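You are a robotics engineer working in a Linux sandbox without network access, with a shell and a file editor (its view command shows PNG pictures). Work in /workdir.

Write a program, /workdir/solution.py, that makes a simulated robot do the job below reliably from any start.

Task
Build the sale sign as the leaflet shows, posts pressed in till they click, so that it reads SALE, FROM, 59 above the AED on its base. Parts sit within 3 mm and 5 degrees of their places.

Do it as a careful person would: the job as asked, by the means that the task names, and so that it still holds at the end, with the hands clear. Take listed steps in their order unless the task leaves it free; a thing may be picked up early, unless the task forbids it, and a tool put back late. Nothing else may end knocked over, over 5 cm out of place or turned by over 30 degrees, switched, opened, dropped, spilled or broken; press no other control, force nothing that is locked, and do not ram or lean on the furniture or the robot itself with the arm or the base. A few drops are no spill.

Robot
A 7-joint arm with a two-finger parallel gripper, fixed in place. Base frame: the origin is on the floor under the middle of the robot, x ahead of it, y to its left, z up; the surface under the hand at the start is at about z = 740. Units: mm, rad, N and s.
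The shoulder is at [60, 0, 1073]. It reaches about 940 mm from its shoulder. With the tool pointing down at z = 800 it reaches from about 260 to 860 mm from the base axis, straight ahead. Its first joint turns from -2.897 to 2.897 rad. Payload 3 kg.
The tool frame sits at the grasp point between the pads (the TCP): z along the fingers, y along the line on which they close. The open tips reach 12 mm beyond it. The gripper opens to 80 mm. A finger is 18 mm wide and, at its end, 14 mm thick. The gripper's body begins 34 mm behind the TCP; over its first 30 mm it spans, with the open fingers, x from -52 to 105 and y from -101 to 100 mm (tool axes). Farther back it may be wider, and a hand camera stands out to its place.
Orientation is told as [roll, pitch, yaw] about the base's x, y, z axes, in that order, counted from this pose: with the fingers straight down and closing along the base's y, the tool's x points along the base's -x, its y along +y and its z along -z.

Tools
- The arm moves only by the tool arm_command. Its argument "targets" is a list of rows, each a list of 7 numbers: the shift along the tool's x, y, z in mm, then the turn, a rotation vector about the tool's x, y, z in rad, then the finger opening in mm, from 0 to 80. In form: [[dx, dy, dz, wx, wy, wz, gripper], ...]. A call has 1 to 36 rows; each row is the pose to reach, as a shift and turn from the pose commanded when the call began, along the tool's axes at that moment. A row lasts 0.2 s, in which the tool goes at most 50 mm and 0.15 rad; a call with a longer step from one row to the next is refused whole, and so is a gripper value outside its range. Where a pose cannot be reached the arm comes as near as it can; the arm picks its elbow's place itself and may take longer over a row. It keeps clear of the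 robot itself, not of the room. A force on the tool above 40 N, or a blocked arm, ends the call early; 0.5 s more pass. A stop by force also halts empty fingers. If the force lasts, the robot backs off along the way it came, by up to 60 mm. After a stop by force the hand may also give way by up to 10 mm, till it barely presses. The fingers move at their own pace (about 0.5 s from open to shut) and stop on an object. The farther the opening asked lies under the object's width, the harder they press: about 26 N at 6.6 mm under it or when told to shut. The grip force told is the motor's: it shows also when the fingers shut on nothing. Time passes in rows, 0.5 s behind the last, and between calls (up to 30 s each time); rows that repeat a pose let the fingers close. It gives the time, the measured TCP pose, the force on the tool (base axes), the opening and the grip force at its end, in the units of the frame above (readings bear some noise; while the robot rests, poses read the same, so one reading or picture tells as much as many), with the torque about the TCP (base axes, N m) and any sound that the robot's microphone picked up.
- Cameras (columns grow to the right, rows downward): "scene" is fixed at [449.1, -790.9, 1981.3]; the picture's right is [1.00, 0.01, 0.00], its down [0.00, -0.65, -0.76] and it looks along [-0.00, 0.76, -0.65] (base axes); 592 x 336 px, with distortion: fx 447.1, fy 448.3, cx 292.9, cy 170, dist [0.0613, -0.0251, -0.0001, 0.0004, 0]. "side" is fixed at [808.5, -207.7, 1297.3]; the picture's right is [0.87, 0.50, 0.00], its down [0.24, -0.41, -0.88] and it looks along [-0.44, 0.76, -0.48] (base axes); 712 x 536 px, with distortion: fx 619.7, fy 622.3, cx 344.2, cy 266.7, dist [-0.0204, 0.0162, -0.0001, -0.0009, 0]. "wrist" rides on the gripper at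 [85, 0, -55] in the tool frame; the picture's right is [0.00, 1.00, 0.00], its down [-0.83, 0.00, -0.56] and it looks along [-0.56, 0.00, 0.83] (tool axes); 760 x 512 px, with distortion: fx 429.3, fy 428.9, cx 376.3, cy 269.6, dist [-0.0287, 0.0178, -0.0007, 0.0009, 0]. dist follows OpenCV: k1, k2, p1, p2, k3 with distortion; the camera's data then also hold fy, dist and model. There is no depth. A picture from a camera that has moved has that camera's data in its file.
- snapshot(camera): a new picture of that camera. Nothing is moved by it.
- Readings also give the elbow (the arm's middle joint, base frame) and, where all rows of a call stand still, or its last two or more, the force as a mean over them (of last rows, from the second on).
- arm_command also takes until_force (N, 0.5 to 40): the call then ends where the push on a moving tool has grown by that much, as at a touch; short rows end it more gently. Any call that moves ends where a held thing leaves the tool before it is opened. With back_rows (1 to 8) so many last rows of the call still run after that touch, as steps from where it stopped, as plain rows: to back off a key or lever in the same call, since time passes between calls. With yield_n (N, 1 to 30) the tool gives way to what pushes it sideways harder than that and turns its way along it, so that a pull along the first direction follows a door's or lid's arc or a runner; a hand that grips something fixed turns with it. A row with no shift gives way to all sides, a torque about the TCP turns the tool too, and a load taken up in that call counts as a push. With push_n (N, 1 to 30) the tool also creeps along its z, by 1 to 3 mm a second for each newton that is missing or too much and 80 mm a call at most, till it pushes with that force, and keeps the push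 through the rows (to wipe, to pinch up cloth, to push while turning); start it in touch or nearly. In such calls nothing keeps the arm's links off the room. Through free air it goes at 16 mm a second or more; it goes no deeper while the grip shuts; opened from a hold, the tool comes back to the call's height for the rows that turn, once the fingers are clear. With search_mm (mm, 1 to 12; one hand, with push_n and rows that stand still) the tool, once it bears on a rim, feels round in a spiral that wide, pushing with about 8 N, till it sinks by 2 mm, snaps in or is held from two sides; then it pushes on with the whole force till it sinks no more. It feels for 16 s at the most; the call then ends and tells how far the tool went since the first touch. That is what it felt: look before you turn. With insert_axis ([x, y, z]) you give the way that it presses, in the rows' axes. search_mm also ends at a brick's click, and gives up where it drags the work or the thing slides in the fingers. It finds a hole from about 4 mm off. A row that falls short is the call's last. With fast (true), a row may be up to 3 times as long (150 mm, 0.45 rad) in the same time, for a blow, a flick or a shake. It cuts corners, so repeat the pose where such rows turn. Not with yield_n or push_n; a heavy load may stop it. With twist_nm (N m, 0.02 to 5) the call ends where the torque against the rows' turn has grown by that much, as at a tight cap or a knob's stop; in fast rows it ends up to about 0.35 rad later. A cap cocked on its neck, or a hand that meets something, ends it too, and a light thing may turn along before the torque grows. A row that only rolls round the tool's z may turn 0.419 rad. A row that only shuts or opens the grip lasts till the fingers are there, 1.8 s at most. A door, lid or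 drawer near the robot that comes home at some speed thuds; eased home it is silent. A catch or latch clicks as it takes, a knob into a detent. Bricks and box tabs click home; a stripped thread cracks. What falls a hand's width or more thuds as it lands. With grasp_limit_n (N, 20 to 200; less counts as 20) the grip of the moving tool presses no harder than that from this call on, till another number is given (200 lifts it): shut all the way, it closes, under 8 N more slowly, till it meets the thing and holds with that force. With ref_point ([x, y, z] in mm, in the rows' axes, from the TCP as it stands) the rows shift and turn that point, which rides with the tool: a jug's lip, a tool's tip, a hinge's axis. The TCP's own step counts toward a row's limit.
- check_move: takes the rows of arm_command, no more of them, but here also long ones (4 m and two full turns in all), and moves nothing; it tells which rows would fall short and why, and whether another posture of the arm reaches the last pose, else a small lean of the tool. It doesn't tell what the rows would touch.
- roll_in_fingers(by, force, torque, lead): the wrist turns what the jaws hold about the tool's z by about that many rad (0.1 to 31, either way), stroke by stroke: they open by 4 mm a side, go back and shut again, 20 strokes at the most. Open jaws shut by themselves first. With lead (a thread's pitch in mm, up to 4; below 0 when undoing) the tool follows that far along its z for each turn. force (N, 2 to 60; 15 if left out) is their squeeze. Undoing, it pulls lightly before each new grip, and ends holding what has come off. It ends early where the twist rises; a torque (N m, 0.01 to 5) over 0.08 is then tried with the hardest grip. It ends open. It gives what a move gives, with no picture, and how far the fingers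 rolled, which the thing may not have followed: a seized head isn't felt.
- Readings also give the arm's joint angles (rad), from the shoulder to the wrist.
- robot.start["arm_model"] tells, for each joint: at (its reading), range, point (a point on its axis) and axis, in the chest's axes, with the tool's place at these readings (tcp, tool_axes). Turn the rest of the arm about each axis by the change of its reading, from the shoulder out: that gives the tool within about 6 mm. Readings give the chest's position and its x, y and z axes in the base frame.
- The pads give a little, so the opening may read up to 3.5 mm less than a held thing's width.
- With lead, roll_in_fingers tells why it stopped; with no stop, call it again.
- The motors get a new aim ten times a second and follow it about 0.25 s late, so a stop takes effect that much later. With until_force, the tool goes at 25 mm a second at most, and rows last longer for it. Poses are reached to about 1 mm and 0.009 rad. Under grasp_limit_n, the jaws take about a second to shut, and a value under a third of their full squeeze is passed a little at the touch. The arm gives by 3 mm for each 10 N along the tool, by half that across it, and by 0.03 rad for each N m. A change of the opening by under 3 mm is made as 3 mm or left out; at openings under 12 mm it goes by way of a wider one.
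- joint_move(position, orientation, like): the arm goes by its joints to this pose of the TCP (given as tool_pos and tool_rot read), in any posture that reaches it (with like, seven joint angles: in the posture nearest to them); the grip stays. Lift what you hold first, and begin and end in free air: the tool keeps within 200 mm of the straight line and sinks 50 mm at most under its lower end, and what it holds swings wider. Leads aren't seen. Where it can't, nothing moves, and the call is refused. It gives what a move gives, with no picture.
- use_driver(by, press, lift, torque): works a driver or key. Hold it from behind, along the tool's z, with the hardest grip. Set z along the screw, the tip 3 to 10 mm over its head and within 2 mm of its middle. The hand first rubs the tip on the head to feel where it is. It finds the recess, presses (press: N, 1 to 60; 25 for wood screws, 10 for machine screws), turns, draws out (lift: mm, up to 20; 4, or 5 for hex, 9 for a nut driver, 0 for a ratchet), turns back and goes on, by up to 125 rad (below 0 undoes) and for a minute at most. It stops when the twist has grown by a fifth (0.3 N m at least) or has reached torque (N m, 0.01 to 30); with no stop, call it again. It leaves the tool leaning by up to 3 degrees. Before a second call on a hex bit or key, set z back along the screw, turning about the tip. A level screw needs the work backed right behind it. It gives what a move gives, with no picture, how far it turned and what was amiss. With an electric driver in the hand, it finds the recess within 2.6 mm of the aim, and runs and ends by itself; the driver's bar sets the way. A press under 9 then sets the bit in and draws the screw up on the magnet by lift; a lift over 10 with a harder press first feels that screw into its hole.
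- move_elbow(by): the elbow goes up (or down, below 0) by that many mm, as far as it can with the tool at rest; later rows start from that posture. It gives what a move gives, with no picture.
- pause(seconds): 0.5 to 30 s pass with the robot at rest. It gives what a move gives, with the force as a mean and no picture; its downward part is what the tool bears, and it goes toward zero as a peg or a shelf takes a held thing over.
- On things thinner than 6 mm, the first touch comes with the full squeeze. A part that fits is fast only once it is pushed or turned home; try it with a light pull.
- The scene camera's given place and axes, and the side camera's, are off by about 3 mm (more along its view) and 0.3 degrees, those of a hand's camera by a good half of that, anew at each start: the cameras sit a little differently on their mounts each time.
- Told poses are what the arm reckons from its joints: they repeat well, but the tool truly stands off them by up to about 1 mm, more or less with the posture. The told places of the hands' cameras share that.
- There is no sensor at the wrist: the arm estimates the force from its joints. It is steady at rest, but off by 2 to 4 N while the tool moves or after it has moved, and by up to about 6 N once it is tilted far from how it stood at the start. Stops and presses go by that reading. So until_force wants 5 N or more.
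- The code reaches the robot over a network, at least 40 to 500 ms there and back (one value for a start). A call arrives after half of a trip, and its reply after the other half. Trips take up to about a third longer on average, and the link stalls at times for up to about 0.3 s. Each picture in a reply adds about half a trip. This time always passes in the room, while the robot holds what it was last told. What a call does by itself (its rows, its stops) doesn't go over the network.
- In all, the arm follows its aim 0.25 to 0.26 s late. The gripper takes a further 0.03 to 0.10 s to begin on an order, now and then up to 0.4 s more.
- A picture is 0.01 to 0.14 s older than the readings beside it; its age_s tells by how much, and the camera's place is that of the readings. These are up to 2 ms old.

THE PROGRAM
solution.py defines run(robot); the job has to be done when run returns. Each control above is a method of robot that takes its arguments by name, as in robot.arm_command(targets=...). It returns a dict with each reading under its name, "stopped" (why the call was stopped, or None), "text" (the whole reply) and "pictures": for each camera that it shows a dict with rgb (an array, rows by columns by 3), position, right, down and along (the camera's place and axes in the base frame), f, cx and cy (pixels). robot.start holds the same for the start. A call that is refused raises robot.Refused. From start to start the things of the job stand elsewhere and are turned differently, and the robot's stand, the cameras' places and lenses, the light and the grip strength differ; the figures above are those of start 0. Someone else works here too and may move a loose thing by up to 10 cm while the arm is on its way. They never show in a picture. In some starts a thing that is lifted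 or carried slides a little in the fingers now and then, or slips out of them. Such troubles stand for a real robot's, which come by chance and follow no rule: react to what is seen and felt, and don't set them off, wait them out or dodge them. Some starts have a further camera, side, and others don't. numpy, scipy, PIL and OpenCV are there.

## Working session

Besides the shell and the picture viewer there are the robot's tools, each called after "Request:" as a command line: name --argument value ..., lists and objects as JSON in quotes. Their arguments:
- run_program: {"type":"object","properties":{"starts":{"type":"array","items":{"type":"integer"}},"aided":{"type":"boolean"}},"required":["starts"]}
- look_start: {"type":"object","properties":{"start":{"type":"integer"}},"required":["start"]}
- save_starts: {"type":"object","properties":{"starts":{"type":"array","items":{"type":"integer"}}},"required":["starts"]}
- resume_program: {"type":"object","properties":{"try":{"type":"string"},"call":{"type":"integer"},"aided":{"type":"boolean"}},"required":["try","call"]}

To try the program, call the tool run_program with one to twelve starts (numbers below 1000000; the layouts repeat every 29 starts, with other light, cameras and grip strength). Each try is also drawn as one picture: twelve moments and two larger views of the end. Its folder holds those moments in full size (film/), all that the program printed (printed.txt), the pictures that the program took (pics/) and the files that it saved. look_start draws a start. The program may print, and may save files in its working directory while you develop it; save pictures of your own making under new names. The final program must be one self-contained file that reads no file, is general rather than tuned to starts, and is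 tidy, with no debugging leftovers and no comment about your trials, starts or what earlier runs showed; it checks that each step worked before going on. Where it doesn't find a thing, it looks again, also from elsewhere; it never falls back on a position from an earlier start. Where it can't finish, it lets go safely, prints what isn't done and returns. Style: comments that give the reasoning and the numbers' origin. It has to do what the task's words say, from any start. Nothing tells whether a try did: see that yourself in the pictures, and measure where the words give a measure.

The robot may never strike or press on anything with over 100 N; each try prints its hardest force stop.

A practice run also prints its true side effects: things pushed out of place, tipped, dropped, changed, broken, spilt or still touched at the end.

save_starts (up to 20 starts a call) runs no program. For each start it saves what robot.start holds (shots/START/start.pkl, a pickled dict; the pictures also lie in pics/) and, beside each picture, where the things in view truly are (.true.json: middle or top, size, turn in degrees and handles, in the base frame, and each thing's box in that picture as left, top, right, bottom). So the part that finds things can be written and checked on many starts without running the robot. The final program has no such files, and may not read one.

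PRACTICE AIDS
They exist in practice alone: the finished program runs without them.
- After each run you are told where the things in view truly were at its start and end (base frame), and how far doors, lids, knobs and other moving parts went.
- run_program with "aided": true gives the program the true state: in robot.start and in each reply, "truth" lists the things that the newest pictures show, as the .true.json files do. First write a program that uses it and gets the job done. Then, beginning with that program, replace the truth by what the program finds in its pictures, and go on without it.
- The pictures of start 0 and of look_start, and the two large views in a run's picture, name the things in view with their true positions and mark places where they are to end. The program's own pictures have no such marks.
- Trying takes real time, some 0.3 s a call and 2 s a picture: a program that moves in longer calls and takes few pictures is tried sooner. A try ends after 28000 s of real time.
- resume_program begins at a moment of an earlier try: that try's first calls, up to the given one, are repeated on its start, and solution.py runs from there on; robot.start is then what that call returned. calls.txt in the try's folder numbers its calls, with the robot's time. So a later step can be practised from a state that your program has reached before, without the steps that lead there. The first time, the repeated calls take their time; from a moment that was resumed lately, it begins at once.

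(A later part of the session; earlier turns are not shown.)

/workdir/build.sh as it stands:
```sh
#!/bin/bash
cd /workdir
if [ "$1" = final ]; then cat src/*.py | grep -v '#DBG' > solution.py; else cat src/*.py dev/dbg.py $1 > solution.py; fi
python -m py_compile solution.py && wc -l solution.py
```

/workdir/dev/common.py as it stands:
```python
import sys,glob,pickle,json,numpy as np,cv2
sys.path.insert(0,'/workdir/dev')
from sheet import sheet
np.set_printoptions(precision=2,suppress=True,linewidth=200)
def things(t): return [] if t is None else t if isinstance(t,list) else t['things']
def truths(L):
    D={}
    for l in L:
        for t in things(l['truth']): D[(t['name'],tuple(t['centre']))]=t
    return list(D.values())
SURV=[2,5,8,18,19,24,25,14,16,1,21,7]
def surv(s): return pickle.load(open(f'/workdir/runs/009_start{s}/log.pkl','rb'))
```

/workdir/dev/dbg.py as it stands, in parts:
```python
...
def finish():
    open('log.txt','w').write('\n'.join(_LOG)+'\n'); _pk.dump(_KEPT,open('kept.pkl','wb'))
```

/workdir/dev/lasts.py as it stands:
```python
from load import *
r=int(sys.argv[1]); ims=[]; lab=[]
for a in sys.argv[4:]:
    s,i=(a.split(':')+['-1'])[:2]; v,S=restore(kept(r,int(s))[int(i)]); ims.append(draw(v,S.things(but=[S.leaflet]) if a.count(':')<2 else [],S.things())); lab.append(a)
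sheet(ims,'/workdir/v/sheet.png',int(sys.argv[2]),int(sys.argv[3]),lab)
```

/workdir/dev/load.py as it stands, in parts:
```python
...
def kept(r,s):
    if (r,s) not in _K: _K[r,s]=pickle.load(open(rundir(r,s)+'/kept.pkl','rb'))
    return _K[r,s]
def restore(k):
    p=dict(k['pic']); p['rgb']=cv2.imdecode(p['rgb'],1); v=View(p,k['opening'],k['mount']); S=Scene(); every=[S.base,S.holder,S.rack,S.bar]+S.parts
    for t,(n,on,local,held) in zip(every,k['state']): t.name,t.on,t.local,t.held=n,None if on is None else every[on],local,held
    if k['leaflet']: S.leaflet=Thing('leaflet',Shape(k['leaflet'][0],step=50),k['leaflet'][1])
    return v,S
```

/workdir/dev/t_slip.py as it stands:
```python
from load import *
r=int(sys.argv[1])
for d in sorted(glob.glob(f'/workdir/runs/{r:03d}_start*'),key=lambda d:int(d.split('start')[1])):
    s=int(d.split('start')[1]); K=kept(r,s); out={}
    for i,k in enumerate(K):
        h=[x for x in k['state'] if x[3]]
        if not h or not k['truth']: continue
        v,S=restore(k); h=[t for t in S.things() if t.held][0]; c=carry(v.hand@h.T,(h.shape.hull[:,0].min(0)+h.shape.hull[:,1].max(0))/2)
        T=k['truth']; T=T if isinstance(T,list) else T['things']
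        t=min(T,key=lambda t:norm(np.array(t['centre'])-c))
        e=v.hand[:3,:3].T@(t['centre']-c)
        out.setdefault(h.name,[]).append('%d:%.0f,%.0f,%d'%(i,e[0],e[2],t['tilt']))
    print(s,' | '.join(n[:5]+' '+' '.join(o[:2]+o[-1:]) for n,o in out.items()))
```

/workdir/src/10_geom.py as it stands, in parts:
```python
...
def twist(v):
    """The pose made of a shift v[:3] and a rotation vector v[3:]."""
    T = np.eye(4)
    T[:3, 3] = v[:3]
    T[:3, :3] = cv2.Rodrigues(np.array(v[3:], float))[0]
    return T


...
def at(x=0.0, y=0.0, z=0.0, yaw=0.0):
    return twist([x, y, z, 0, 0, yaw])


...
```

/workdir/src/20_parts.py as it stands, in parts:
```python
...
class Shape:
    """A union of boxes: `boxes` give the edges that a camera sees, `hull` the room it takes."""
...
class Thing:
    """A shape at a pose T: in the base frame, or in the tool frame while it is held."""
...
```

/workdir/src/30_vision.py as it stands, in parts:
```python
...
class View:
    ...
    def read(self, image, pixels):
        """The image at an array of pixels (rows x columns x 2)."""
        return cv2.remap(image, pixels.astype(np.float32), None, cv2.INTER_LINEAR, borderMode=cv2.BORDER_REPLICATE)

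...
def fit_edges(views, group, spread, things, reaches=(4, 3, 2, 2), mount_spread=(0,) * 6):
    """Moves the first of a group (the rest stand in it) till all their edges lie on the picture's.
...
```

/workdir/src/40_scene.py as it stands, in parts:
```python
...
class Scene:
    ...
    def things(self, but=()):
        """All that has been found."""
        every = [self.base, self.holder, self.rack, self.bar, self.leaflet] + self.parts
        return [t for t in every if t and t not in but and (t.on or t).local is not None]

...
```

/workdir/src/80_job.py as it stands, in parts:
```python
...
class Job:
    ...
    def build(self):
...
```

Request:
run_program --starts '[1,3,5,8,9,10,11,13,14,15,16,17]' --aided true

```text
start 1: the program ran to its end; ended at 392 s after 216 calls; force stops 0; side effects: none; picture: runs/013_start1/film.png
truly, at the start (base frame, mm): sign base middle [434.0, 387.0, 757.0], turned -172.0 degrees; number nine card middle [227.0, 774.0, 798.0], turned -13.0 degrees; number five card middle [393.0, 736.0, 798.0], turned -13.0 degrees; red word strip middle [292.0, 631.0, 768.0], turned -13.0 degrees; white word strip middle [305.0, 689.0, 773.0], turned -13.0 degrees; black top bar middle [572.0, 537.0, 748.0], turned 119.0 degrees; long post middle [713.0, 281.0, 862.0], turned -76.0 degrees; short post middle [699.0, 339.0, 809.0], turned -76.0 degrees; long post middle [727.0, 223.0, 862.0], turned -76.0 degrees; card rack middle [296.0, 694.0, 751.0], turned -13.0 degrees; number three card middle [310.0, 755.0, 798.0], turned -13.0 degrees
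truly, at the end (base frame, mm): sign base middle [434.0, 387.0, 757.0], turned -171.0 degrees; number nine card middle [394.0, 381.0, 824.0], turned -171.0 degrees; number five card middle [474.0, 393.0, 824.0], turned -172.0 degrees; red word strip middle [435.0, 387.0, 894.0], turned -172.0 degrees; white word strip middle [434.0, 387.0, 939.0], turned -171.0 degrees; black top bar middle [434.0, 386.0, 974.0], turned -172.0 degrees; long post middle [515.0, 399.0, 868.0], turned 8.0 degrees; short post middle [434.0, 387.0, 814.0], turned 9.0 degrees; long post middle [354.0, 375.0, 868.0], turned 9.0 degrees; post holder middle [713.0, 281.0, 754.0], turned -76.0 degrees

start 3: the program ran to its end; ended at 60 s after 39 calls; force stops 0; side effects: none; picture: runs/013_start3/film.png
truly, at the start (base frame, mm): sign base middle [508.0, 559.0, 757.0], turned 42.0 degrees; number nine card middle [281.0, 832.0, 798.0], turned -40.0 degrees; number five card middle [411.0, 723.0, 798.0], turned -40.0 degrees; red word strip middle [274.0, 675.0, 768.0], turned -40.0 degrees; white word strip middle [312.0, 721.0, 773.0], turned -40.0 degrees; black top bar middle [527.0, 333.0, 748.0], turned -30.0 degrees; long post middle [693.0, 424.0, 862.0], turned -52.0 degrees; short post middle [656.0, 471.0, 809.0], turned -52.0 degrees; long post middle [730.0, 377.0, 862.0], turned -52.0 degrees
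truly, at the end (base frame, mm): sign base middle [508.0, 559.0, 757.0], turned 42.0 degrees; number nine card middle [281.0, 832.0, 798.0], turned -40.0 degrees; number five card middle [411.0, 723.0, 798.0], turned -40.0 degrees; red word strip middle [274.0, 675.0, 768.0], turned -40.0 degrees; white word strip middle [312.0, 721.0, 773.0], turned -40.0 degrees; black top bar middle [527.0, 333.0, 748.0], turned -30.0 degrees; long post middle [693.0, 424.0, 862.0], turned -52.0 degrees; short post middle [656.0, 471.0, 809.0], turned -52.0 degrees; long post middle [730.0, 377.0, 862.0], turned -52.0 degrees; sale sign leaflet middle [657.0, 745.0, 873.0], turned -47.0 degrees; post holder middle [693.0, 424.0, 754.0], turned -52.0 degrees; card rack middle [306.0, 730.0, 751.0], turned -40.0 degrees; number three card middle [346.0, 778.0, 798.0], turned -40.0 degrees
Not done: the base is not where it was

start 5: the program ran to its end; ended at 384 s after 218 calls; force stops 0; side effects: none; picture: runs/013_start5/film.png
truly, at the start (base frame, mm): sign base middle [389.0, 493.0, 757.0], turned -129.0 degrees; number nine card middle [187.0, 745.0, 798.0], turned -54.0 degrees; number five card middle [286.0, 607.0, 798.0], turned -54.0 degrees; red word strip middle [141.0, 595.0, 768.0], turned -54.0 degrees; white word strip middle [190.0, 630.0, 773.0], turned -54.0 degrees; black top bar middle [576.0, 605.0, 748.0], turned 91.0 degrees; long post middle [529.0, 333.0, 862.0], turned -72.0 degrees; short post middle [510.0, 390.0, 809.0], turned -72.0 degrees; long post middle [548.0, 276.0, 862.0], turned -72.0 degrees; number three card middle [237.0, 676.0, 798.0], turned -54.0 degrees; post holder middle [529.0, 333.0, 754.0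], turned -72.0 degrees; card rack middle [186.0, 640.0, 751.0], turned -54.0 degrees
truly, at the end (base frame, mm): sign base middle [389.0, 493.0, 757.0], turned -129.0 degrees; number nine card middle [363.0, 461.0, 824.0], turned -130.0 degrees; number five card middle [416.0, 525.0, 824.0], turned -130.0 degrees; red word strip middle [389.0, 493.0, 894.0], turned -130.0 degrees; white word strip middle [390.0, 493.0, 939.0], turned -130.0 degrees; black top bar middle [390.0, 491.0, 981.0], turned 50.0 degrees; long post middle [441.0, 556.0, 868.0], turned -129.0 degrees; short post middle [389.0, 493.0, 814.0], turned 51.0 degrees; long post middle [337.0, 430.0, 868.0], turned 51.0 degrees; post holder middle [529.0, 333.0, 754.0], turned -72.0 degrees
Not done: the top bar is not seen in its place

start 8: the program ran to its end; ended at 447 s after 237 calls; force stops 0; side effects: none; picture: runs/013_start8/film.png
truly, at the start (base frame, mm): sign base middle [435.0, 482.0, 757.0], turned 108.0 degrees; number nine card middle [160.0, 843.0, 798.0], turned -34.0 degrees; number five card middle [301.0, 748.0, 798.0], turned -34.0 degrees; red word strip middle [169.0, 686.0, 768.0], turned -34.0 degrees; white word strip middle [202.0, 736.0, 773.0], turned -34.0 degrees; black top bar middle [569.0, 591.0, 748.0], turned -52.0 degrees; long post middle [663.0, 370.0, 862.0], turned -49.0 degrees; short post middle [624.0, 416.0, 809.0], turned -49.0 degrees; long post middle [702.0, 324.0, 862.0], turned -49.0 degrees; post holder middle [663.0, 370.0, 754.0], turned -49.0 degrees
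truly, at the end (base frame, mm): sign base middle [435.0, 482.0, 757.0], turned 109.0 degrees; number nine card middle [423.0, 520.0, 824.0], turned 108.0 degrees; number five card middle [448.0, 444.0, 824.0], turned 109.0 degrees; red word strip middle [436.0, 482.0, 894.0], turned 108.0 degrees; white word strip middle [435.0, 483.0, 939.0], turned 109.0 degrees; black top bar middle [436.0, 482.0, 974.0], turned -72.0 degrees; long post middle [409.0, 560.0, 868.0], turned 109.0 degrees; short post middle [435.0, 482.0, 814.0], turned 108.0 degrees; long post middle [461.0, 405.0, 868.0], turned 108.0 degrees; number three card middle [204.0, 741.0, 798.0], turned -34.0 degrees; card rack middle [169.0, 690.0, 751.0], turned -34.0 degrees

start 9: the program ran to its end; ended at 228 s after 159 calls; force stops 3, the hardest at 44 N; side effects: sign post r is still touched; picture: runs/013_start9/film.png
truly, at the start (base frame, mm): sign base middle [416.0, 340.0, 757.0], turned -54.0 degrees; number nine card middle [313.0, 830.0, 798.0], turned -38.0 degrees; number five card middle [447.0, 726.0, 798.0], turned -38.0 degrees; red word strip middle [312.0, 673.0, 768.0], turned -38.0 degrees; white word strip middle [348.0, 720.0, 773.0], turned -38.0 degrees; black top bar middle [530.0, 486.0, 748.0], turned -66.0 degrees; long post middle [663.0, 291.0, 862.0], turned -35.0 degrees; short post middle [614.0, 326.0, 809.0], turned -35.0 degrees; long post middle [711.0, 256.0, 862.0], turned -35.0 degrees; post holder middle [663.0, 291.0, 754.0], turned -35.0 degrees; sale sign leaflet middle [721.0, 567.0, 873.0], turned -43.0 degrees; card rack middle [342.0, 728.0, 751.0], turned -38.0 degrees; number three card middle [380.0, 778.0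, 798.0], turned -38.0 degrees
truly, at the end (base frame, mm): sign base middle [416.0, 340.0, 757.0], turned -54.0 degrees; number nine card middle [313.0, 830.0, 798.0], turned -38.0 degrees; number five card middle [447.0, 726.0, 798.0], turned -38.0 degrees; red word strip middle [312.0, 673.0, 768.0], turned -38.0 degrees; white word strip middle [348.0, 720.0, 773.0], turned -38.0 degrees; black top bar middle [530.0, 486.0, 748.0], turned -66.0 degrees; long post middle [369.0, 406.0, 868.0], turned 126.0 degrees; short post middle [416.0, 340.0, 814.0], turned 126.0 degrees; long post middle [462.0, 286.0, 886.0], turned 98.0 degrees; post holder middle [613.0, 318.0, 754.0], turned -8.0 degrees; sale sign leaflet middle [721.0, 567.0, 873.0], turned -43.0 degrees
Trying again: a move ended early (stopped in row 3: the force on the tool changed by as much as was asked; the commanded pose now lies on the row's line, as far along as the tool got).
Trying again: a move ended early (stopped in row 3: the force on the tool changed by as much as was asked; the commanded pose now lies on the row's line, as far along as the tool got).
Trying again: a move ended early (stopped in row 3: the force on the tool changed by as much as was asked; the commanded pose now lies on the row's line, as far along as the tool got).
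Trying again: a move ended early (stopped in row 3: the force on the tool changed by as much as was asked; the commanded pose now lies on the row's line, as far along as the tool got).
Trying again: a move ended early (stopped in row 3: the force on the tool changed by as much as was asked; the commanded pose now lies on the row's line, as far along as the tool got).
Trying again: a move ended early (stopped in row 3: the force on the tool passed its limit at 41 N (the readings are from after the stop); the commanded pose is now the measured one).
Trying again: a move ended early (stopped in row 3: the force on the tool passed its limit at 42 N (the readings are from after the stop); the commanded pose is now the measured one).
Trying again: a move ended early (stopped in row 3: the force on the tool passed its limit at 44 N (the readings are from after the stop); the commanded pose is now the measured one).
Trying again: a move ended early (stopped in row 3: the force on the tool changed by as much as was asked; the commanded pose now lies on the row's line, as far along as the tool got).
Trying again: a move ended early (stopped in row 3: the force on the tool changed by as much as was asked; the commanded pose now lies on the row's line, as far along as the tool got).
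Trying again: a move ended early (stopped in row 3: the force on the tool changed by as much as was asked; the commanded pose now lies on the row's line, as far along as the tool got).
Trying again: a move ended early (stopped in row 3: the force on the tool changed by as much as was asked; the commanded pose now lies on the row's line, as far along as the tool got).
Trying again: a move ended early (stopped in row 3: the force on the tool changed by as much as was asked; the commanded pose now lies on the row's line, as far along as the tool got).
Not done: the second long post could not be put in

start 10: the program ran to its end; ended at 170 s after 103 calls; force stops 0; side effects: none; picture: runs/013_start10/film.png
truly, at the start (base frame, mm): sign base middle [393.0, 443.0, 757.0], turned -145.0 degrees; number nine card middle [279.0, 773.0, 798.0], turned -61.0 degrees; number five card middle [362.0, 625.0, 798.0], turned -61.0 degrees; red word strip middle [216.0, 629.0, 768.0], turned -61.0 degrees; white word strip middle [269.0, 659.0, 773.0], turned -61.0 degrees; black top bar middle [524.0, 278.0, 748.0], turned 118.0 degrees; long post middle [662.0, 402.0, 862.0], turned -40.0 degrees; short post middle [616.0, 441.0, 809.0], turned -40.0 degrees; long post middle [708.0, 364.0, 862.0], turned -40.0 degrees
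truly, at the end (base frame, mm): sign base middle [393.0, 443.0, 757.0], turned -145.0 degrees; number nine card middle [279.0, 773.0, 798.0], turned -61.0 degrees; number five card middle [362.0, 625.0, 798.0], turned -61.0 degrees; red word strip middle [216.0, 629.0, 768.0], turned -61.0 degrees; white word strip middle [269.0, 659.0, 773.0], turned -61.0 degrees; black top bar middle [527.0, 274.0, 748.0], turned 117.0 degrees; long post middle [326.0, 396.0, 868.0], turned -146.0 degrees; short post middle [393.0, 443.0, 814.0], turned -146.0 degrees; long post middle [434.0, 384.0, 760.0], turned -55.0 degrees; number three card middle [321.0, 699.0, 798.0], turned -61.0 degrees; post holder middle [662.0, 402.0, 754.0], turned -40.0 degrees; card rack middle [266.0, 668.0, 751.0], turned -61.0 degrees; sale sign leaflet middle [780.0, 557.0, 873.0], turned -36.0 degrees
Trying again: the second long post slipped out of the fingers.
Not done: cannot find the second long post

start 11: the program ran to its end; ended at 367 s after 210 calls; force stops 0; side effects: none; picture: runs/013_start11/film.png
truly, at the start (base frame, mm): sign base middle [506.0, 512.0, 757.0], turned 75.0 degrees; number nine card middle [220.0, 736.0, 798.0], turned -46.0 degrees; number five card middle [338.0, 613.0, 798.0], turned -46.0 degrees; red word strip middle [196.0, 581.0, 768.0], turned -46.0 degrees; white word strip middle [239.0, 622.0, 773.0], turned -46.0 degrees; black top bar middle [544.0, 209.0, 748.0], turned 126.0 degrees; long post middle [640.0, 309.0, 862.0], turned -33.0 degrees; short post middle [590.0, 342.0, 809.0], turned -33.0 degrees; long post middle [691.0, 276.0, 862.0], turned -33.0 degrees; card rack middle [234.0, 631.0, 751.0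], turned -46.0 degrees; number three card middle [279.0, 675.0, 798.0], turned -46.0 degrees
truly, at the end (base frame, mm): sign base middle [505.0, 512.0, 757.0], turned 75.0 degrees; number nine card middle [516.0, 551.0, 824.0], turned 75.0 degrees; number five card middle [495.0, 472.0, 824.0], turned 75.0 degrees; red word strip middle [506.0, 512.0, 894.0], turned 75.0 degrees; white word strip middle [505.0, 512.0, 939.0], turned 75.0 degrees; black top bar middle [506.0, 512.0, 974.0], turned -105.0 degrees; long post middle [526.0, 591.0, 868.0], turned 75.0 degrees; short post middle [505.0, 512.0, 814.0], turned 75.0 degrees; long post middle [485.0, 433.0, 868.0], turned 75.0 degrees; number three card middle [279.0, 675.0, 798.0], turned -46.0 degrees; card rack middle [234.0, 632.0, 751.0], turned -46.0 degrees

start 13: the program ran to its end; ended at 91 s after 55 calls; force stops 0; side effects: none; picture: runs/013_start13/film.png
truly, at the start (base frame, mm): sign base middle [449.0, 393.0, 757.0], turned -55.0 degrees; number nine card middle [386.0, 804.0, 798.0], turned -68.0 degrees; number five card middle [449.0, 646.0, 798.0], turned -68.0 degrees; red word strip middle [305.0, 670.0, 768.0], turned -68.0 degrees; white word strip middle [361.0, 692.0, 773.0], turned -68.0 degrees; black top bar middle [732.0, 519.0, 748.0], turned 119.0 degrees; long post middle [646.0, 428.0, 862.0], turned -63.0 degrees; short post middle [619.0, 481.0, 809.0], turned -63.0 degrees; long post middle [673.0, 374.0, 862.0], turned -63.0 degrees; number three card middle [417.0, 725.0, 798.0], turned -68.0 degrees; card rack middle [359.0, 702.0, 751.0], turned -68.0 degrees; post holder middle [646.0, 428.0, 754.0], turned -63.0 degrees
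truly, at the end (base frame, mm): sign base middle [449.0, 393.0, 757.0], turned -55.0 degrees; number nine card middle [386.0, 804.0, 798.0], turned -68.0 degrees; number five card middle [449.0, 646.0, 798.0], turned -68.0 degrees; red word strip middle [305.0, 670.0, 768.0], turned -68.0 degrees; white word strip middle [361.0, 692.0, 773.0], turned -68.0 degrees; black top bar middle [732.0, 519.0, 748.0], turned 119.0 degrees; long post middle [621.0, 454.0, 780.0], turned 26.0 degrees; short post middle [619.0, 482.0, 809.0], turned -63.0 degrees; long post middle [673.0, 374.0, 862.0], turned -63.0 degrees; post holder middle [646.0, 428.0, 754.0], turned -63.0 degrees; number three card middle [417.0, 725.0, 798.0], turned -68.0 degrees
Trying again: the first long post slipped out of the fingers.
Not done: cannot find the first long post

start 14: the program ran to its end; ended at 107 s after 57 calls; force stops 0; side effects: none; picture: runs/013_start14/film.png
truly, at the start (base frame, mm): sign base middle [400.0, 472.0, 757.0], turned -127.0 degrees; number nine card middle [285.0, 775.0, 798.0], turned -58.0 degrees; number five card middle [375.0, 630.0, 798.0], turned -58.0 degrees; red word strip middle [229.0, 628.0, 768.0], turned -58.0 degrees; white word strip middle [280.0, 660.0, 773.0], turned -58.0 degrees; black top bar middle [590.0, 597.0, 748.0], turned 119.0 degrees; long post middle [689.0, 302.0, 862.0], turned -24.0 degrees; short post middle [634.0, 326.0, 809.0], turned -24.0 degrees; long post middle [744.0, 277.0, 862.0], turned -24.0 degrees; post holder middle [689.0, 302.0, 754.0], turned -24.0 degrees
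truly, at the end (base frame, mm): sign base middle [400.0, 472.0, 757.0], turned -127.0 degrees; number nine card middle [285.0, 775.0, 798.0], turned -58.0 degrees; number five card middle [375.0, 630.0, 798.0], turned -58.0 degrees; red word strip middle [229.0, 628.0, 768.0], turned -58.0 degrees; white word strip middle [280.0, 660.0, 773.0], turned -58.0 degrees; black top bar middle [590.0, 597.0, 748.0], turned 119.0 degrees; long post middle [541.0, 523.0, 751.0], turned 111.0 degrees; short post middle [634.0, 326.0, 809.0], turned -24.0 degrees; long post middle [744.0, 277.0, 862.0], turned -24.0 degrees; post holder middle [689.0, 302.0, 754.0], turned -24.0 degrees; number three card middle [330.0, 703.0, 798.0], turned -58.0 degrees; sale sign leaflet middle [815.0, 664.0, 873.0], turned -42.0 degrees
Trying again: the first long post slipped out of the fingers.
Not done: cannot find the first long post

start 15: the program ran to its end; ended at 438 s after 215 calls; force stops 0; side effects: none; picture: runs/013_start15/film.png
truly, at the start (base frame, mm): sign base middle [529.0, 409.0, 757.0], turned -99.0 degrees; number nine card middle [235.0, 632.0, 798.0], turned -28.0 degrees; number five card middle [384.0, 551.0, 798.0], turned -28.0 degrees; red word strip middle [259.0, 476.0, 768.0], turned -28.0 degrees; white word strip middle [287.0, 529.0, 773.0], turned -28.0 degrees; black top bar middle [549.0, 176.0, 748.0], turned 18.0 degrees; long post middle [752.0, 300.0, 862.0], turned -26.0 degrees; short post middle [698.0, 326.0, 809.0], turned -26.0 degrees; long post middle [806.0, 274.0, 862.0], turned -26.0 degrees
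truly, at the end (base frame, mm): sign base middle [529.0, 409.0, 757.0], turned -99.0 degrees; number nine card middle [523.0, 368.0, 824.0], turned -99.0 degrees; number five card middle [536.0, 449.0, 824.0], turned -99.0 degrees; red word strip middle [529.0, 410.0, 894.0], turned -99.0 degrees; white word strip middle [530.0, 409.0, 939.0], turned -99.0 degrees; black top bar middle [529.0, 410.0, 974.0], turned 81.0 degrees; long post middle [542.0, 490.0, 868.0], turned 80.0 degrees; short post middle [529.0, 409.0, 814.0], turned 80.0 degrees; long post middle [516.0, 328.0, 868.0], turned 81.0 degrees; number three card middle [309.0, 591.0, 798.0], turned -28.0 degrees; card rack middle [279.0, 536.0, 751.0], turned -28.0 degrees

start 16: the program ran to its end; ended at 421 s after 228 calls; force stops 0; side effects: none; picture: runs/013_start16/film.png
truly, at the start (base frame, mm): sign base middle [422.0, 580.0, 757.0], turned 45.0 degrees; number nine card middle [121.0, 864.0, 798.0], turned -60.0 degrees; number five card middle [205.0, 716.0, 798.0], turned -60.0 degrees; red word strip middle [59.0, 719.0, 768.0], turned -60.0 degrees; white word strip middle [111.0, 749.0, 773.0], turned -60.0 degrees; black top bar middle [489.0, 383.0, 748.0], turned 20.0 degrees; long post middle [633.0, 518.0, 862.0], turned -25.0 degrees; short post middle [579.0, 544.0, 809.0], turned -25.0 degrees; long post middle [687.0, 493.0, 862.0], turned -25.0 degrees; number three card middle [163.0, 790.0, 798.0], turned -60.0 degrees; card rack middle [108.0, 759.0, 751.0], turned -60.0 degrees
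truly, at the end (base frame, mm): sign base middle [423.0, 580.0, 757.0], turned 45.0 degrees; number nine card middle [452.0, 609.0, 824.0], turned 45.0 degrees; number five card middle [393.0, 551.0, 824.0], turned 45.0 degrees; red word strip middle [423.0, 580.0, 894.0], turned 45.0 degrees; white word strip middle [423.0, 580.0, 939.0], turned 44.0 degrees; black top bar middle [423.0, 580.0, 974.0], turned 45.0 degrees; long post middle [364.0, 523.0, 868.0], turned 45.0 degrees; short post middle [423.0, 580.0, 814.0], turned -136.0 degrees; long post middle [481.0, 637.0, 868.0], turned 45.0 degrees; post holder middle [633.0, 517.0, 754.0], turned -25.0 degrees; sale sign leaflet middle [717.0, 733.0, 873.0], turned -36.0 degrees

start 17: the program ran to its end; ended at 398 s after 232 calls; force stops 0; side effects: none; picture: runs/013_start17/film.png
truly, at the start (base frame, mm): sign base middle [453.0, 475.0, 757.0], turned 85.0 degrees; number nine card middle [271.0, 791.0, 798.0], turned -37.0 degrees; number five card middle [406.0, 687.0, 798.0], turned -37.0 degrees; red word strip middle [271.0, 634.0, 768.0], turned -37.0 degrees; white word strip middle [307.0, 681.0, 773.0], turned -37.0 degrees; black top bar middle [409.0, 208.0, 748.0], turned 83.0 degrees; long post middle [731.0, 409.0, 862.0], turned -23.0 degrees; short post middle [676.0, 433.0, 809.0], turned -23.0 degrees; long post middle [786.0, 385.0, 862.0], turned -23.0 degrees
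truly, at the end (base frame, mm): sign base middle [453.0, 475.0, 757.0], turned 85.0 degrees; number nine card middle [456.0, 516.0, 824.0], turned 85.0 degrees; number five card middle [449.0, 434.0, 824.0], turned 85.0 degrees; red word strip middle [453.0, 474.0, 894.0], turned 84.0 degrees; white word strip middle [453.0, 475.0, 939.0], turned 85.0 degrees; black top bar middle [453.0, 474.0, 974.0], turned 84.0 degrees; long post middle [460.0, 556.0, 868.0], turned -96.0 degrees; short post middle [453.0, 475.0, 814.0], turned 85.0 degrees; long post middle [445.0, 393.0, 868.0], turned -95.0 degrees; number three card middle [339.0, 739.0, 798.0], turned -38.0 degrees; card rack middle [301.0, 689.0, 751.0], turned -38.0 degrees
Trying again: the 9 did not go in.
```

```bash
cd /workdir; for s in 10 13 14; do echo "--- $s"; grep -B4 -A3 'left the tool' runs/013_start$s/log.txt | cut -c1-150; done; echo; grep -A12 '== second' runs/013_start9/log.txt | cut -c1-150;  grep -A18 '== top' runs/013_start5/log.txt | cut -c1-150; grep -B9 'TROUBLE' runs/013_start17/log.txt | cut -c1-150; tail -4 runs/013_start3/log.txt; python dev/lasts.py 13 3 520 10:-2:n 13:-2:n 14:-2:n 9:30 5:-1 3:-2
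```

```text
--- 10
  143 #26 check post holder 0.81 [-0.62 0.17 0.02]
  143 #26 part 0.73 454 [0.09 0.12 0.38 0.03 1.84 -0.34]
  148 #27 grasp off [0.12 0.84 -0.17 -0.11 0.86 -6.16] 15.80
  150 #28 way 2 (984 986) [0.88 0.33 -0.00 1.85 0.00 0.96 -2.86]
  155 #28   !! (stopped: the held thing left the tool; the commanded pose is now the measured one)
  155 #28 TROUBLE the second long post slipped out of the fingers
  155 #28 fell second long post [509.0 479.3 809.3]
  156 #28 way 2 (1013 1068) [0.82 0.15 -0.00 1.86 -0.00 1.22 -0.00]
--- 13
   65 #11 check post holder 0.90 [-0.27 -0.87 -0.15]
   65 #11 part 0.82 580 [0.04 0.07 0.39 1.29 -1.11 1.26]
   70 #12 grasp off [0.17 -0.38 -0.19 0.91 -1.46 -4.57] 16.00
   72 #13 way 2 (984 986) [0.64 0.10 -0.00 2.18 -0.00 0.86 -1.54]
   77 #13   !! (stopped: the held thing left the tool; the commanded pose is now the measured one)
   77 #13 TROUBLE the first long post slipped out of the fingers
   77 #13 fell first long post [529.5 350.4 812.9]
   78 #13 way 2 (1016 1068) [0.64 -0.06 0.00 2.13 -0.00 1.17 0.00]
--- 14
   75 #11 check post holder 0.84 [-0.78 0.32 -0.02]
   75 #11 part 0.76 454 [-0.01 0.17 0.33 -3.49 -0.06 0.54]
   81 #12 grasp off [-0.93 0.25 -0.14 2.99 -2.41 1.04] 15.90
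   84 #13 way 2 (1084 986) [0.95 0.43 0.00 1.70 0.00 1.01 -3.13]
   90 #13   !! (heard: thud stopped: the held thing left the tool; the commanded pose is now the measured one)
   90 #13 TROUBLE the first long post slipped out of the fingers
   90 #13 fell first long post [596.3 427.5 860.7]
   91 #13 way 2 (1064 1068) [0.67 0.24 0.00 1.74 0.00 1.26 -0.00]

  141 #24 == second long post
  141 #24 plan [0.00 0.00 179.0] [0.00 0.00 -1.00] [82.0 0.00 34.0] 0.10 0.00
  141 #24 way 2 (1093 1001) [0.38 0.53 0.00 1.49 -0.00 1.11 1.00]
  147 #25 check post holder 0.84 [-0.39 0.21 -0.12]
  147 #25 part 0.74 519 [0.05 0.06 0.35 1.86 2.02 -0.40]
  151 #26 grasp off [-0.62 -1.12 -0.13 -0.90 5.63 10.9] 15.90
  154 #27 way 2 (984 986) [0.60 -0.06 -0.00 2.38 0.01 0.82 -1.60]
  160 #28 check base 0.64 [0.16 -0.30 -0.19]
  160 #28 held (0.23 0.40) [-0.10 -3.02 -23.7]
  160 #28 load 0.40 [-0.10 0.35 -3.02 4.42 -23.7 0.27] tip [-4.35 -0.44 -3.06]
  160 #28 way 2 (986 983) [0.60 -0.05 0.00 2.38 -0.02 0.82 -1.57]
  162 #29 check base 0.71 [-0.61 0.09 0.01]
  162 #29 held (0.34 0.34) [-0.27 0.13 -1.69]
  344 #59 == top bar
  344 #59 plan [-70.0 0.00 15.0] [0.15 0.00 -0.99] [0.00 0.00 226.0] 2.13 0.00
  346 #59 way 2 (1092 795) [0.19 1.17 0.84 1.36 -0.85 0.88 -0.42]
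  351 #60 check top bar 0.82 [0.47 2.56 -0.08]
  356 #61 grasp off [0.68 0.48 -0.10 -2.54 -2.29 1.28] 21.70
  358 #62 way 2 (1040 1059) [0.99 -0.05 -0.00 2.35 -0.03 0.70 0.13]
  370 #63 check base 0.58 [0.45 -2.41 -0.35]
  370 #63 held (0.70 0.70) [-0.39 -0.86 -19.1]
  370 #63 load 0.70 [-0.70 0.75 -0.13 3.35 0.18 -2.59] tip [-0.69 0.84 -0.12]
  370 #63 off [1.75 -1.71 7.73 -0.78 1.42 6.22]
  372 #64 check base 0.60 [-0.05 0.07 0.04]
  372 #64 off [0.09 -0.29 3.14 -0.54 1.94 -3.47]
  375 #64 down True 3.35 0.00
  377 #64 way 2 (1013 1092) [0.54 0.19 0.07 1.77 0.29 1.28 -1.93]
  382 #65 check base 0.72 [-0.27 2.28 0.42]
  382 #65 verify top bar 0.36 219 [-0.45 0.03 2.50 -0.11 -2.09 0.38]
  234 #39 grasp off [-0.53 0.89 0.34 -9.22 0.59 0.91] 2.50
  236 #40 way 2 (952 1149) [0.32 0.72 0.98 1.27 -0.66 1.73 -3.36]
  246 #41 check base 0.67 [0.77 -0.81 -1.04]
  246 #41 held (0.81 0.87) [0.10 0.24 15.6]
  246 #41 load 0.81 [0.16 0.69 0.06 1.67 -0.11 0.47] tip [0.15 0.55 0.06]
  246 #41 off [0.28 0.72 7.64 -2.20 2.09 7.59]
  247 #42 check base 0.74 [-0.11 0.74 1.14]
  247 #42 off [0.48 -0.44 3.53 2.81 -4.17 -13.2]
  249 #42 down True 192.23 80.00
  251 #42 TROUBLE the 9 did not go in
   54 #10 digit (0.37 0.00) [85.4 62.7 8.00]
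   54 #10 slide base [-19.8 -1.04 0.00 0.00 0.00 0.00] False
   56 #10 way 2 (1002 810) [0.90 0.85 -0.00 1.48 -0.00 0.82 0.16]
   59 #11 check base 0.45 [-0.35 -0.59 0.02]
```

View /workdir/v/sheet.png

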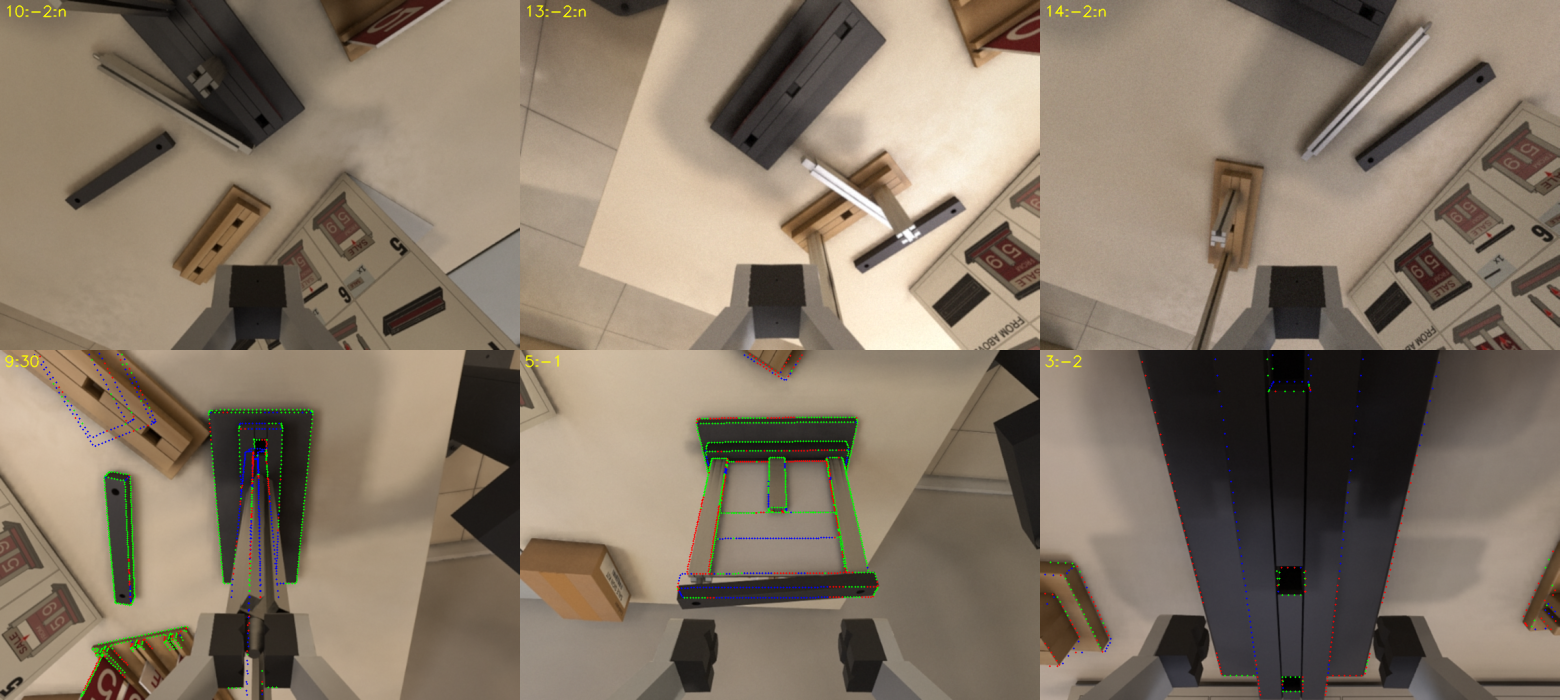

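```bash
cd /workdir/dev; python t_slip.py 13 | cut -c1-330; python - <<'E'
from load import *
K=kept(13,9)
for i in (26,27,28,29):
    print(i,K[i]['T'][:3,3].round(),[(t['name'],t['centre'],t['yaw'],t['tilt'],t['foot_top_z']) for t in K[i]['truth'] if t['name'] in ('long post','post holder') and t['centre'][1]<400])
K=kept(13,5)
for i in (61,62,63,64,65):
    print(i,K[i]['T'][:3,3].round(),[(t['name'],t['centre'],t['yaw'],t['tilt'],t['foot_top_z']) for t in K[i]['truth'] if t['name'] in ('black top bar',)])
E
python lasts.py 13 3 520 9:26:n 9:27:n 9:28:n 5:62 5:63 5:64
```

```text
1 first 13:1,1,0 14:-1,0,0 16:-1,0,0 | short 20:1,1,0 21:-1,1,0 22:-1,1,0 | secon 26:1,1,0 27:-1,0,0 31:-2,0,0 | 5 35:1,-0,0 36:1,0,0 37:0,1,0 | 9 41:-0,-0,0 42:-1,0,0 43:-0,1,0 | FROM 47:1,1,0 48:-0,-0,0 49:-0,2,1 | SALE 53:1,1,0 54:0,0,0 55:0,0,0 | top b 59:1,0,0 60:-1,0,0 61:-0,-0,0
3 
5 first 13:-2,0,0 14:0,0,0 16:1,0,1 | short 20:-1,1,1 21:1,0,0 22:0,1,0 | secon 26:0,1,0 27:1,1,0 28:0,2,0 | 5 32:-0,-0,0 33:1,-0,1 37:1,2,0 | 9 41:0,-1,0 42:2,-0,1 44:1,-0,0 | FROM 48:1,0,0 49:1,-0,0 52:0,0,0 | SALE 56:0,-1,0 57:2,-0,0 58:2,1,0 | top b 62:0,-1,0 63:1,0,0 64:2,1,0
8 first 13:0,1,0 14:-0,1,0 15:-0,1,0 | short 19:0,1,0 20:0,1,0 22:-0,1,0 | secon 26:1,1,0 27:1,0,0 28:-0,1,0 | 5 32:1,0,0 33:1,1,0 34:-0,0,0 | 9 40:1,0,0 41:-0,0,0 42:-0,1,0 | FROM 46:-1,1,1 47:-1,1,1 49:-1,4,2 | SALE 53:1,-0,0 54:1,0,0 55:0,0,0 | top b 59:-0,-0,0 60:0,0,0 62:1,-0,0
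9 first 13:-2,1,0 14:0,1,0 16:1,1,0 | short 20:-1,12,0 21:0,13,0 23:-0,0,0 | secon 27:-2,26,0 28:-20,25,14 45:-7,27,5
10 first 13:0,1,0 14:0,1,0 18:0,1,0 | short 22:0,1,0 23:-0,1,0 24:-0,1,0 | secon 28:0,1,0 28:0,1,0
11 first 13:-0,0,0 14:0,1,0 16:0,0,0 | short 20:0,1,0 21:1,1,0 25:0,1,0 | secon 29:1,1,0 30:-0,0,0 31:1,0,0 | 5 35:1,0,0 36:1,0,0 37:1,0,0 | 9 41:-1,0,0 42:-1,0,0 43:-0,1,0 | FROM 47:1,-1,0 48:1,-1,0 50:1,1,0 | SALE 54:-0,0,0 55:0,0,0 56:0,1,0 | top b 60:1,-0,0 61:2,-1,0 62:2,-0,0
13 first 13:-1,0,0 13:-1,0,0
14 first 13:-2,0,0 13:-2,0,0
15 first 13:1,1,0 14:-1,1,0 18:-1,1,0 | short 22:1,0,0 23:-1,0,0 25:-1,1,0 | secon 29:-0,1,0 30:-2,1,0 32:-1,1,0 | 5 36:-1,0,0 37:-1,1,0 38:-1,1,0 | 9 42:0,0,0 43:-1,-0,0 44:-2,0,0 | FROM 48:0,2,1 49:-0,1,1 50:-1,1,1 | SALE 54:-0,-0,0 55:-1,0,0 56:-1,0,1 | top b 60:-0,-0,0 61:-1,-1,0 63:-1,1,0
16 first 13:-0,0,0 14:-2,0,0 17:-1,1,0 | short 21:-1,0,0 22:1,1,0 23:0,1,0 | secon 27:-0,0,0 28:-1,1,0 31:-2,1,0 | 5 35:-1,0,0 36:1,1,0 37:0,1,0 | 9 43:-1,0,0 44:1,0,0 46:1,0,0 | FROM 50:-0,0,0 51:1,0,0 52:0,1,0 | SALE 56:-0,0,0 57:1,0,0 60:1,0,0 | top b 64:0,0,0 65:-0,-0,0 66:1,-0,0
17 first 13:0,1,0 14:1,1,0 16:1,1,0 | short 20:-1,11,0 21:1,11,1 23:1,1,0 | secon 27:-0,1,0 28:0,1,0 30:0,1,0 | 5 34:-0,0,0 35:1,0,0 36:1,1,0 | 9 40:2,-0,0 41:1,-1,0 44:-0,0,0 | FROM 48:-0,0,0 49:2,1,0 50:1,1,0 | SALE 54:2,1,0 55:0,-0,0 56:0,0,0 | top b 60:1,3,3 61:1,3,3 65:2,2,1
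26 [711. 259. 948.] [('long post', [711.0, 257.0, 862.0], -36.0, 0, [751.0, 974.0]), ('post holder', [663.0, 291.0, 754.0], -36.0, 0, [740.0, 769.0])]
27 [711. 259. 984.] [('long post', [712.0, 257.0, 872.0], -36.0, 0, [761.0, 984.0]), ('post holder', [663.0, 291.0, 754.0], -36.0, 0, [740.0, 769.0])]
28 [464. 276. 986.] [('long post', [462.0, 301.0, 876.0], 95.0, 14, [765.0, 987.0]), ('post holder', [613.0, 318.0, 754.0], -8.0, 0, [740.0, 769.0])]
29 [465. 275. 983.] [('long post', [464.0, 299.0, 872.0], 95.0, 13, [761.0, 983.0]), ('post holder', [613.0, 318.0, 754.0], -8.0, 0, [740.0, 769.0])]
61 [577. 536. 755.] [('black top bar', [576.0, 605.0, 748.0], 91.0, 0, [740.0, 756.0])]
62 [577. 536. 790.] [('black top bar', [576.0, 605.0, 783.0], 91.0, 0, [774.0, 791.0])]
63 [ 349.  439. 1008.] [('black top bar', [393.0, 492.0, 1001.0], 50.0, 0, [992.0, 1010.0])]
64 [ 346.  439. 1001.] [('black top bar', [391.0, 491.0, 993.0], 50.0, 0, [985.0, 1002.0])]
65 [ 521.  385. 1092.] [('black top bar', [390.0, 491.0, 981.0], 50.0, 4, [966.0, 996.0])]
```

View /workdir/v/sheet.png

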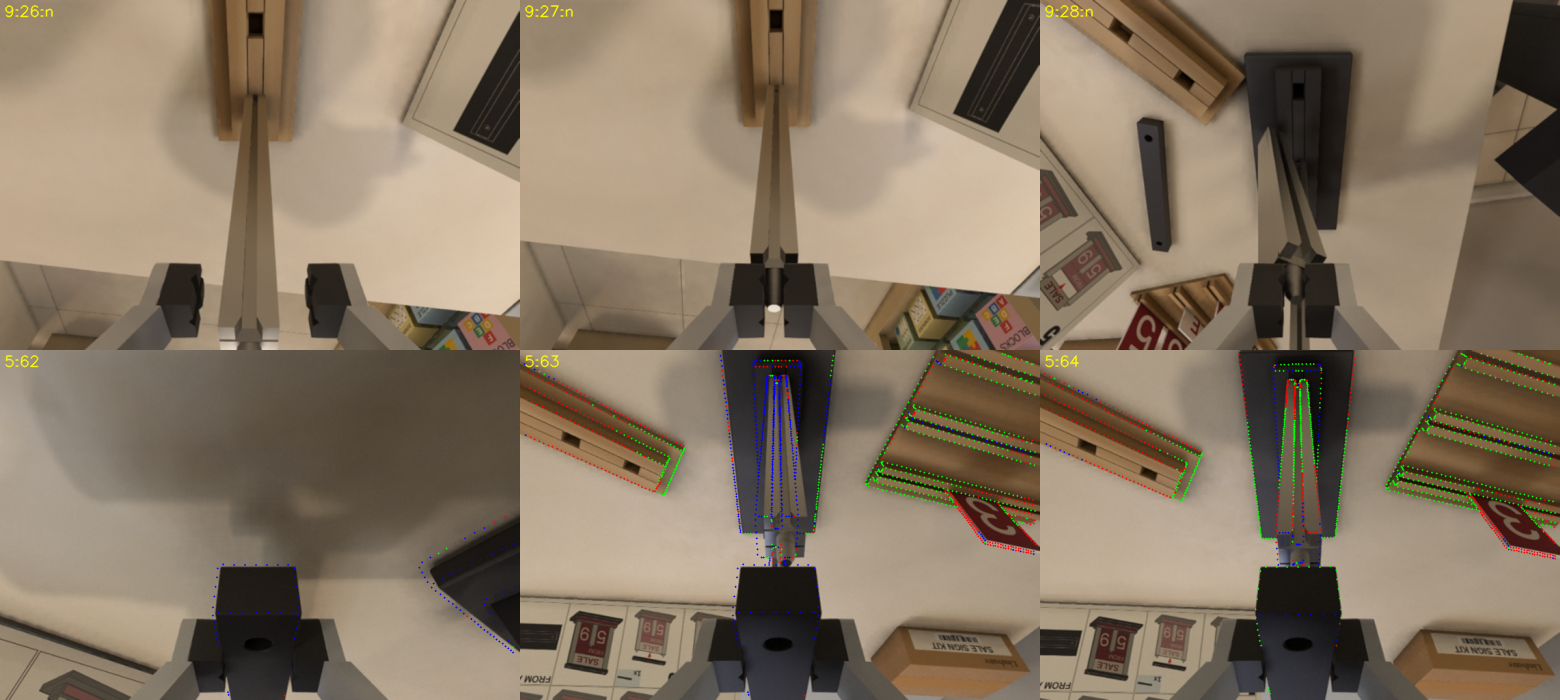

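```bash
cd /workdir; cat > dev/mkexp.py <<'E'
"""mkexp.py run start index expfile : dev build + state of that picture + experiment"""
from load import *
import os
r,s,i=map(int,sys.argv[1:4]); k=kept(r,s)[i]
st=pickle.load(open(f'/workdir/shots/{s%29}/start.pkl','rb'))
blob=pickle.dumps(dict(state=k['state'],leaflet=k['leaflet'],mount=k['mount']))
open('/tmp/exp.py','w').write(f'''
_BLOB=_pk.loads({blob!r})
def restored(robot):
    job=Job(robot); S=job.scene; every=[S.base,S.holder,S.rack,S.bar]+S.parts
    for t,(n,on,local,held) in zip(every,_BLOB['state']): t.name,t.on,t.local,t.held=n,None if on is None else every[on],local,held
    if _BLOB['leaflet']: S.leaflet=Thing('leaflet',Shape(_BLOB['leaflet'][0],step=50),_BLOB['leaflet'][1])
    job.mount=_BLOB['mount']; job.arm.grip=0.0 if job.arm.opening<1 else job.arm.opening
    return job
def truth_of(name):
    return [(t['centre'],t['yaw'],t['tilt'],t['foot_top_z']) for t in _STATE['truth'] if name in t['name']]
def run(robot):
    try: experiment(restored(robot))
    except Exception:
        import traceback; print(traceback.format_exc())
    finally: finish()
'''+open(sys.argv[4]).read())
os.system('/workdir/build.sh /tmp/exp.py')
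E
tail -3 runs/013_start14/calls.txt; cd dev; python - <<'E'
from load import *
K=kept(13,14); print(len(K)); print([t for t in K[-2]['truth'] if t['name']=='long post'])
views=[restore(K[i])[0] for i in (14,15,16)]; S=restore(K[16])[1]; p=S.posts[0]
best=[]
for yaw in np.radians([111,21,-69,-159]):
  for roll in (0,np.pi/2):
    p.on=None; p.T=at(541,523,751 if roll==0 else 748,yaw)@twist([0,0,0,0,np.pi/2,0])@at(z=-93.5,yaw=roll)
    best.append((fit_edges(views,[p],(2,2,2,.02,.02,.02),S.things(),(6,4,3,2,2)),yaw,roll,p.T))
b=max(best,key=lambda b:b[0]); print([x[0] for x in best]); print(repr(b[3].round(4)))
E
```

```text
55 104.9 s snapshot
56 106.4 s pause
57 106.8 s snapshot
18
[{'name': 'long post', 'centre': [541.0, 523.0, 751.0], 'size': [22.0, 16.0, 223.0], 'yaw': 111.0, 'tilt': 90, 'foot_top_z': [740.0, 762.0]}, {'name': 'long post', 'centre': [744.0, 277.0, 862.0], 'size': [22.0, 16.0, 223.0], 'yaw': -24.0, 'tilt': 0, 'foot_top_z': [751.0, 974.0]}]
[(0.2343970316204793, 1397), (0.29929156253500444, 1186), (0.16918182539025758, 1197), (0.2063504751720836, 944), (0.26429782932738344, 1396), (0.25933248355562644, 1181), (0.20382566165723306, 1190), (0.18426617100153858, 891)]
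array([[ -0.92,   0.01,  -0.38, 576.81],
       [ -0.38,  -0.01,   0.92, 435.52],
       [  0.01,   1.  ,   0.01, 748.64],
       [  0.  ,   0.  ,   0.  ,   1.  ]])
```

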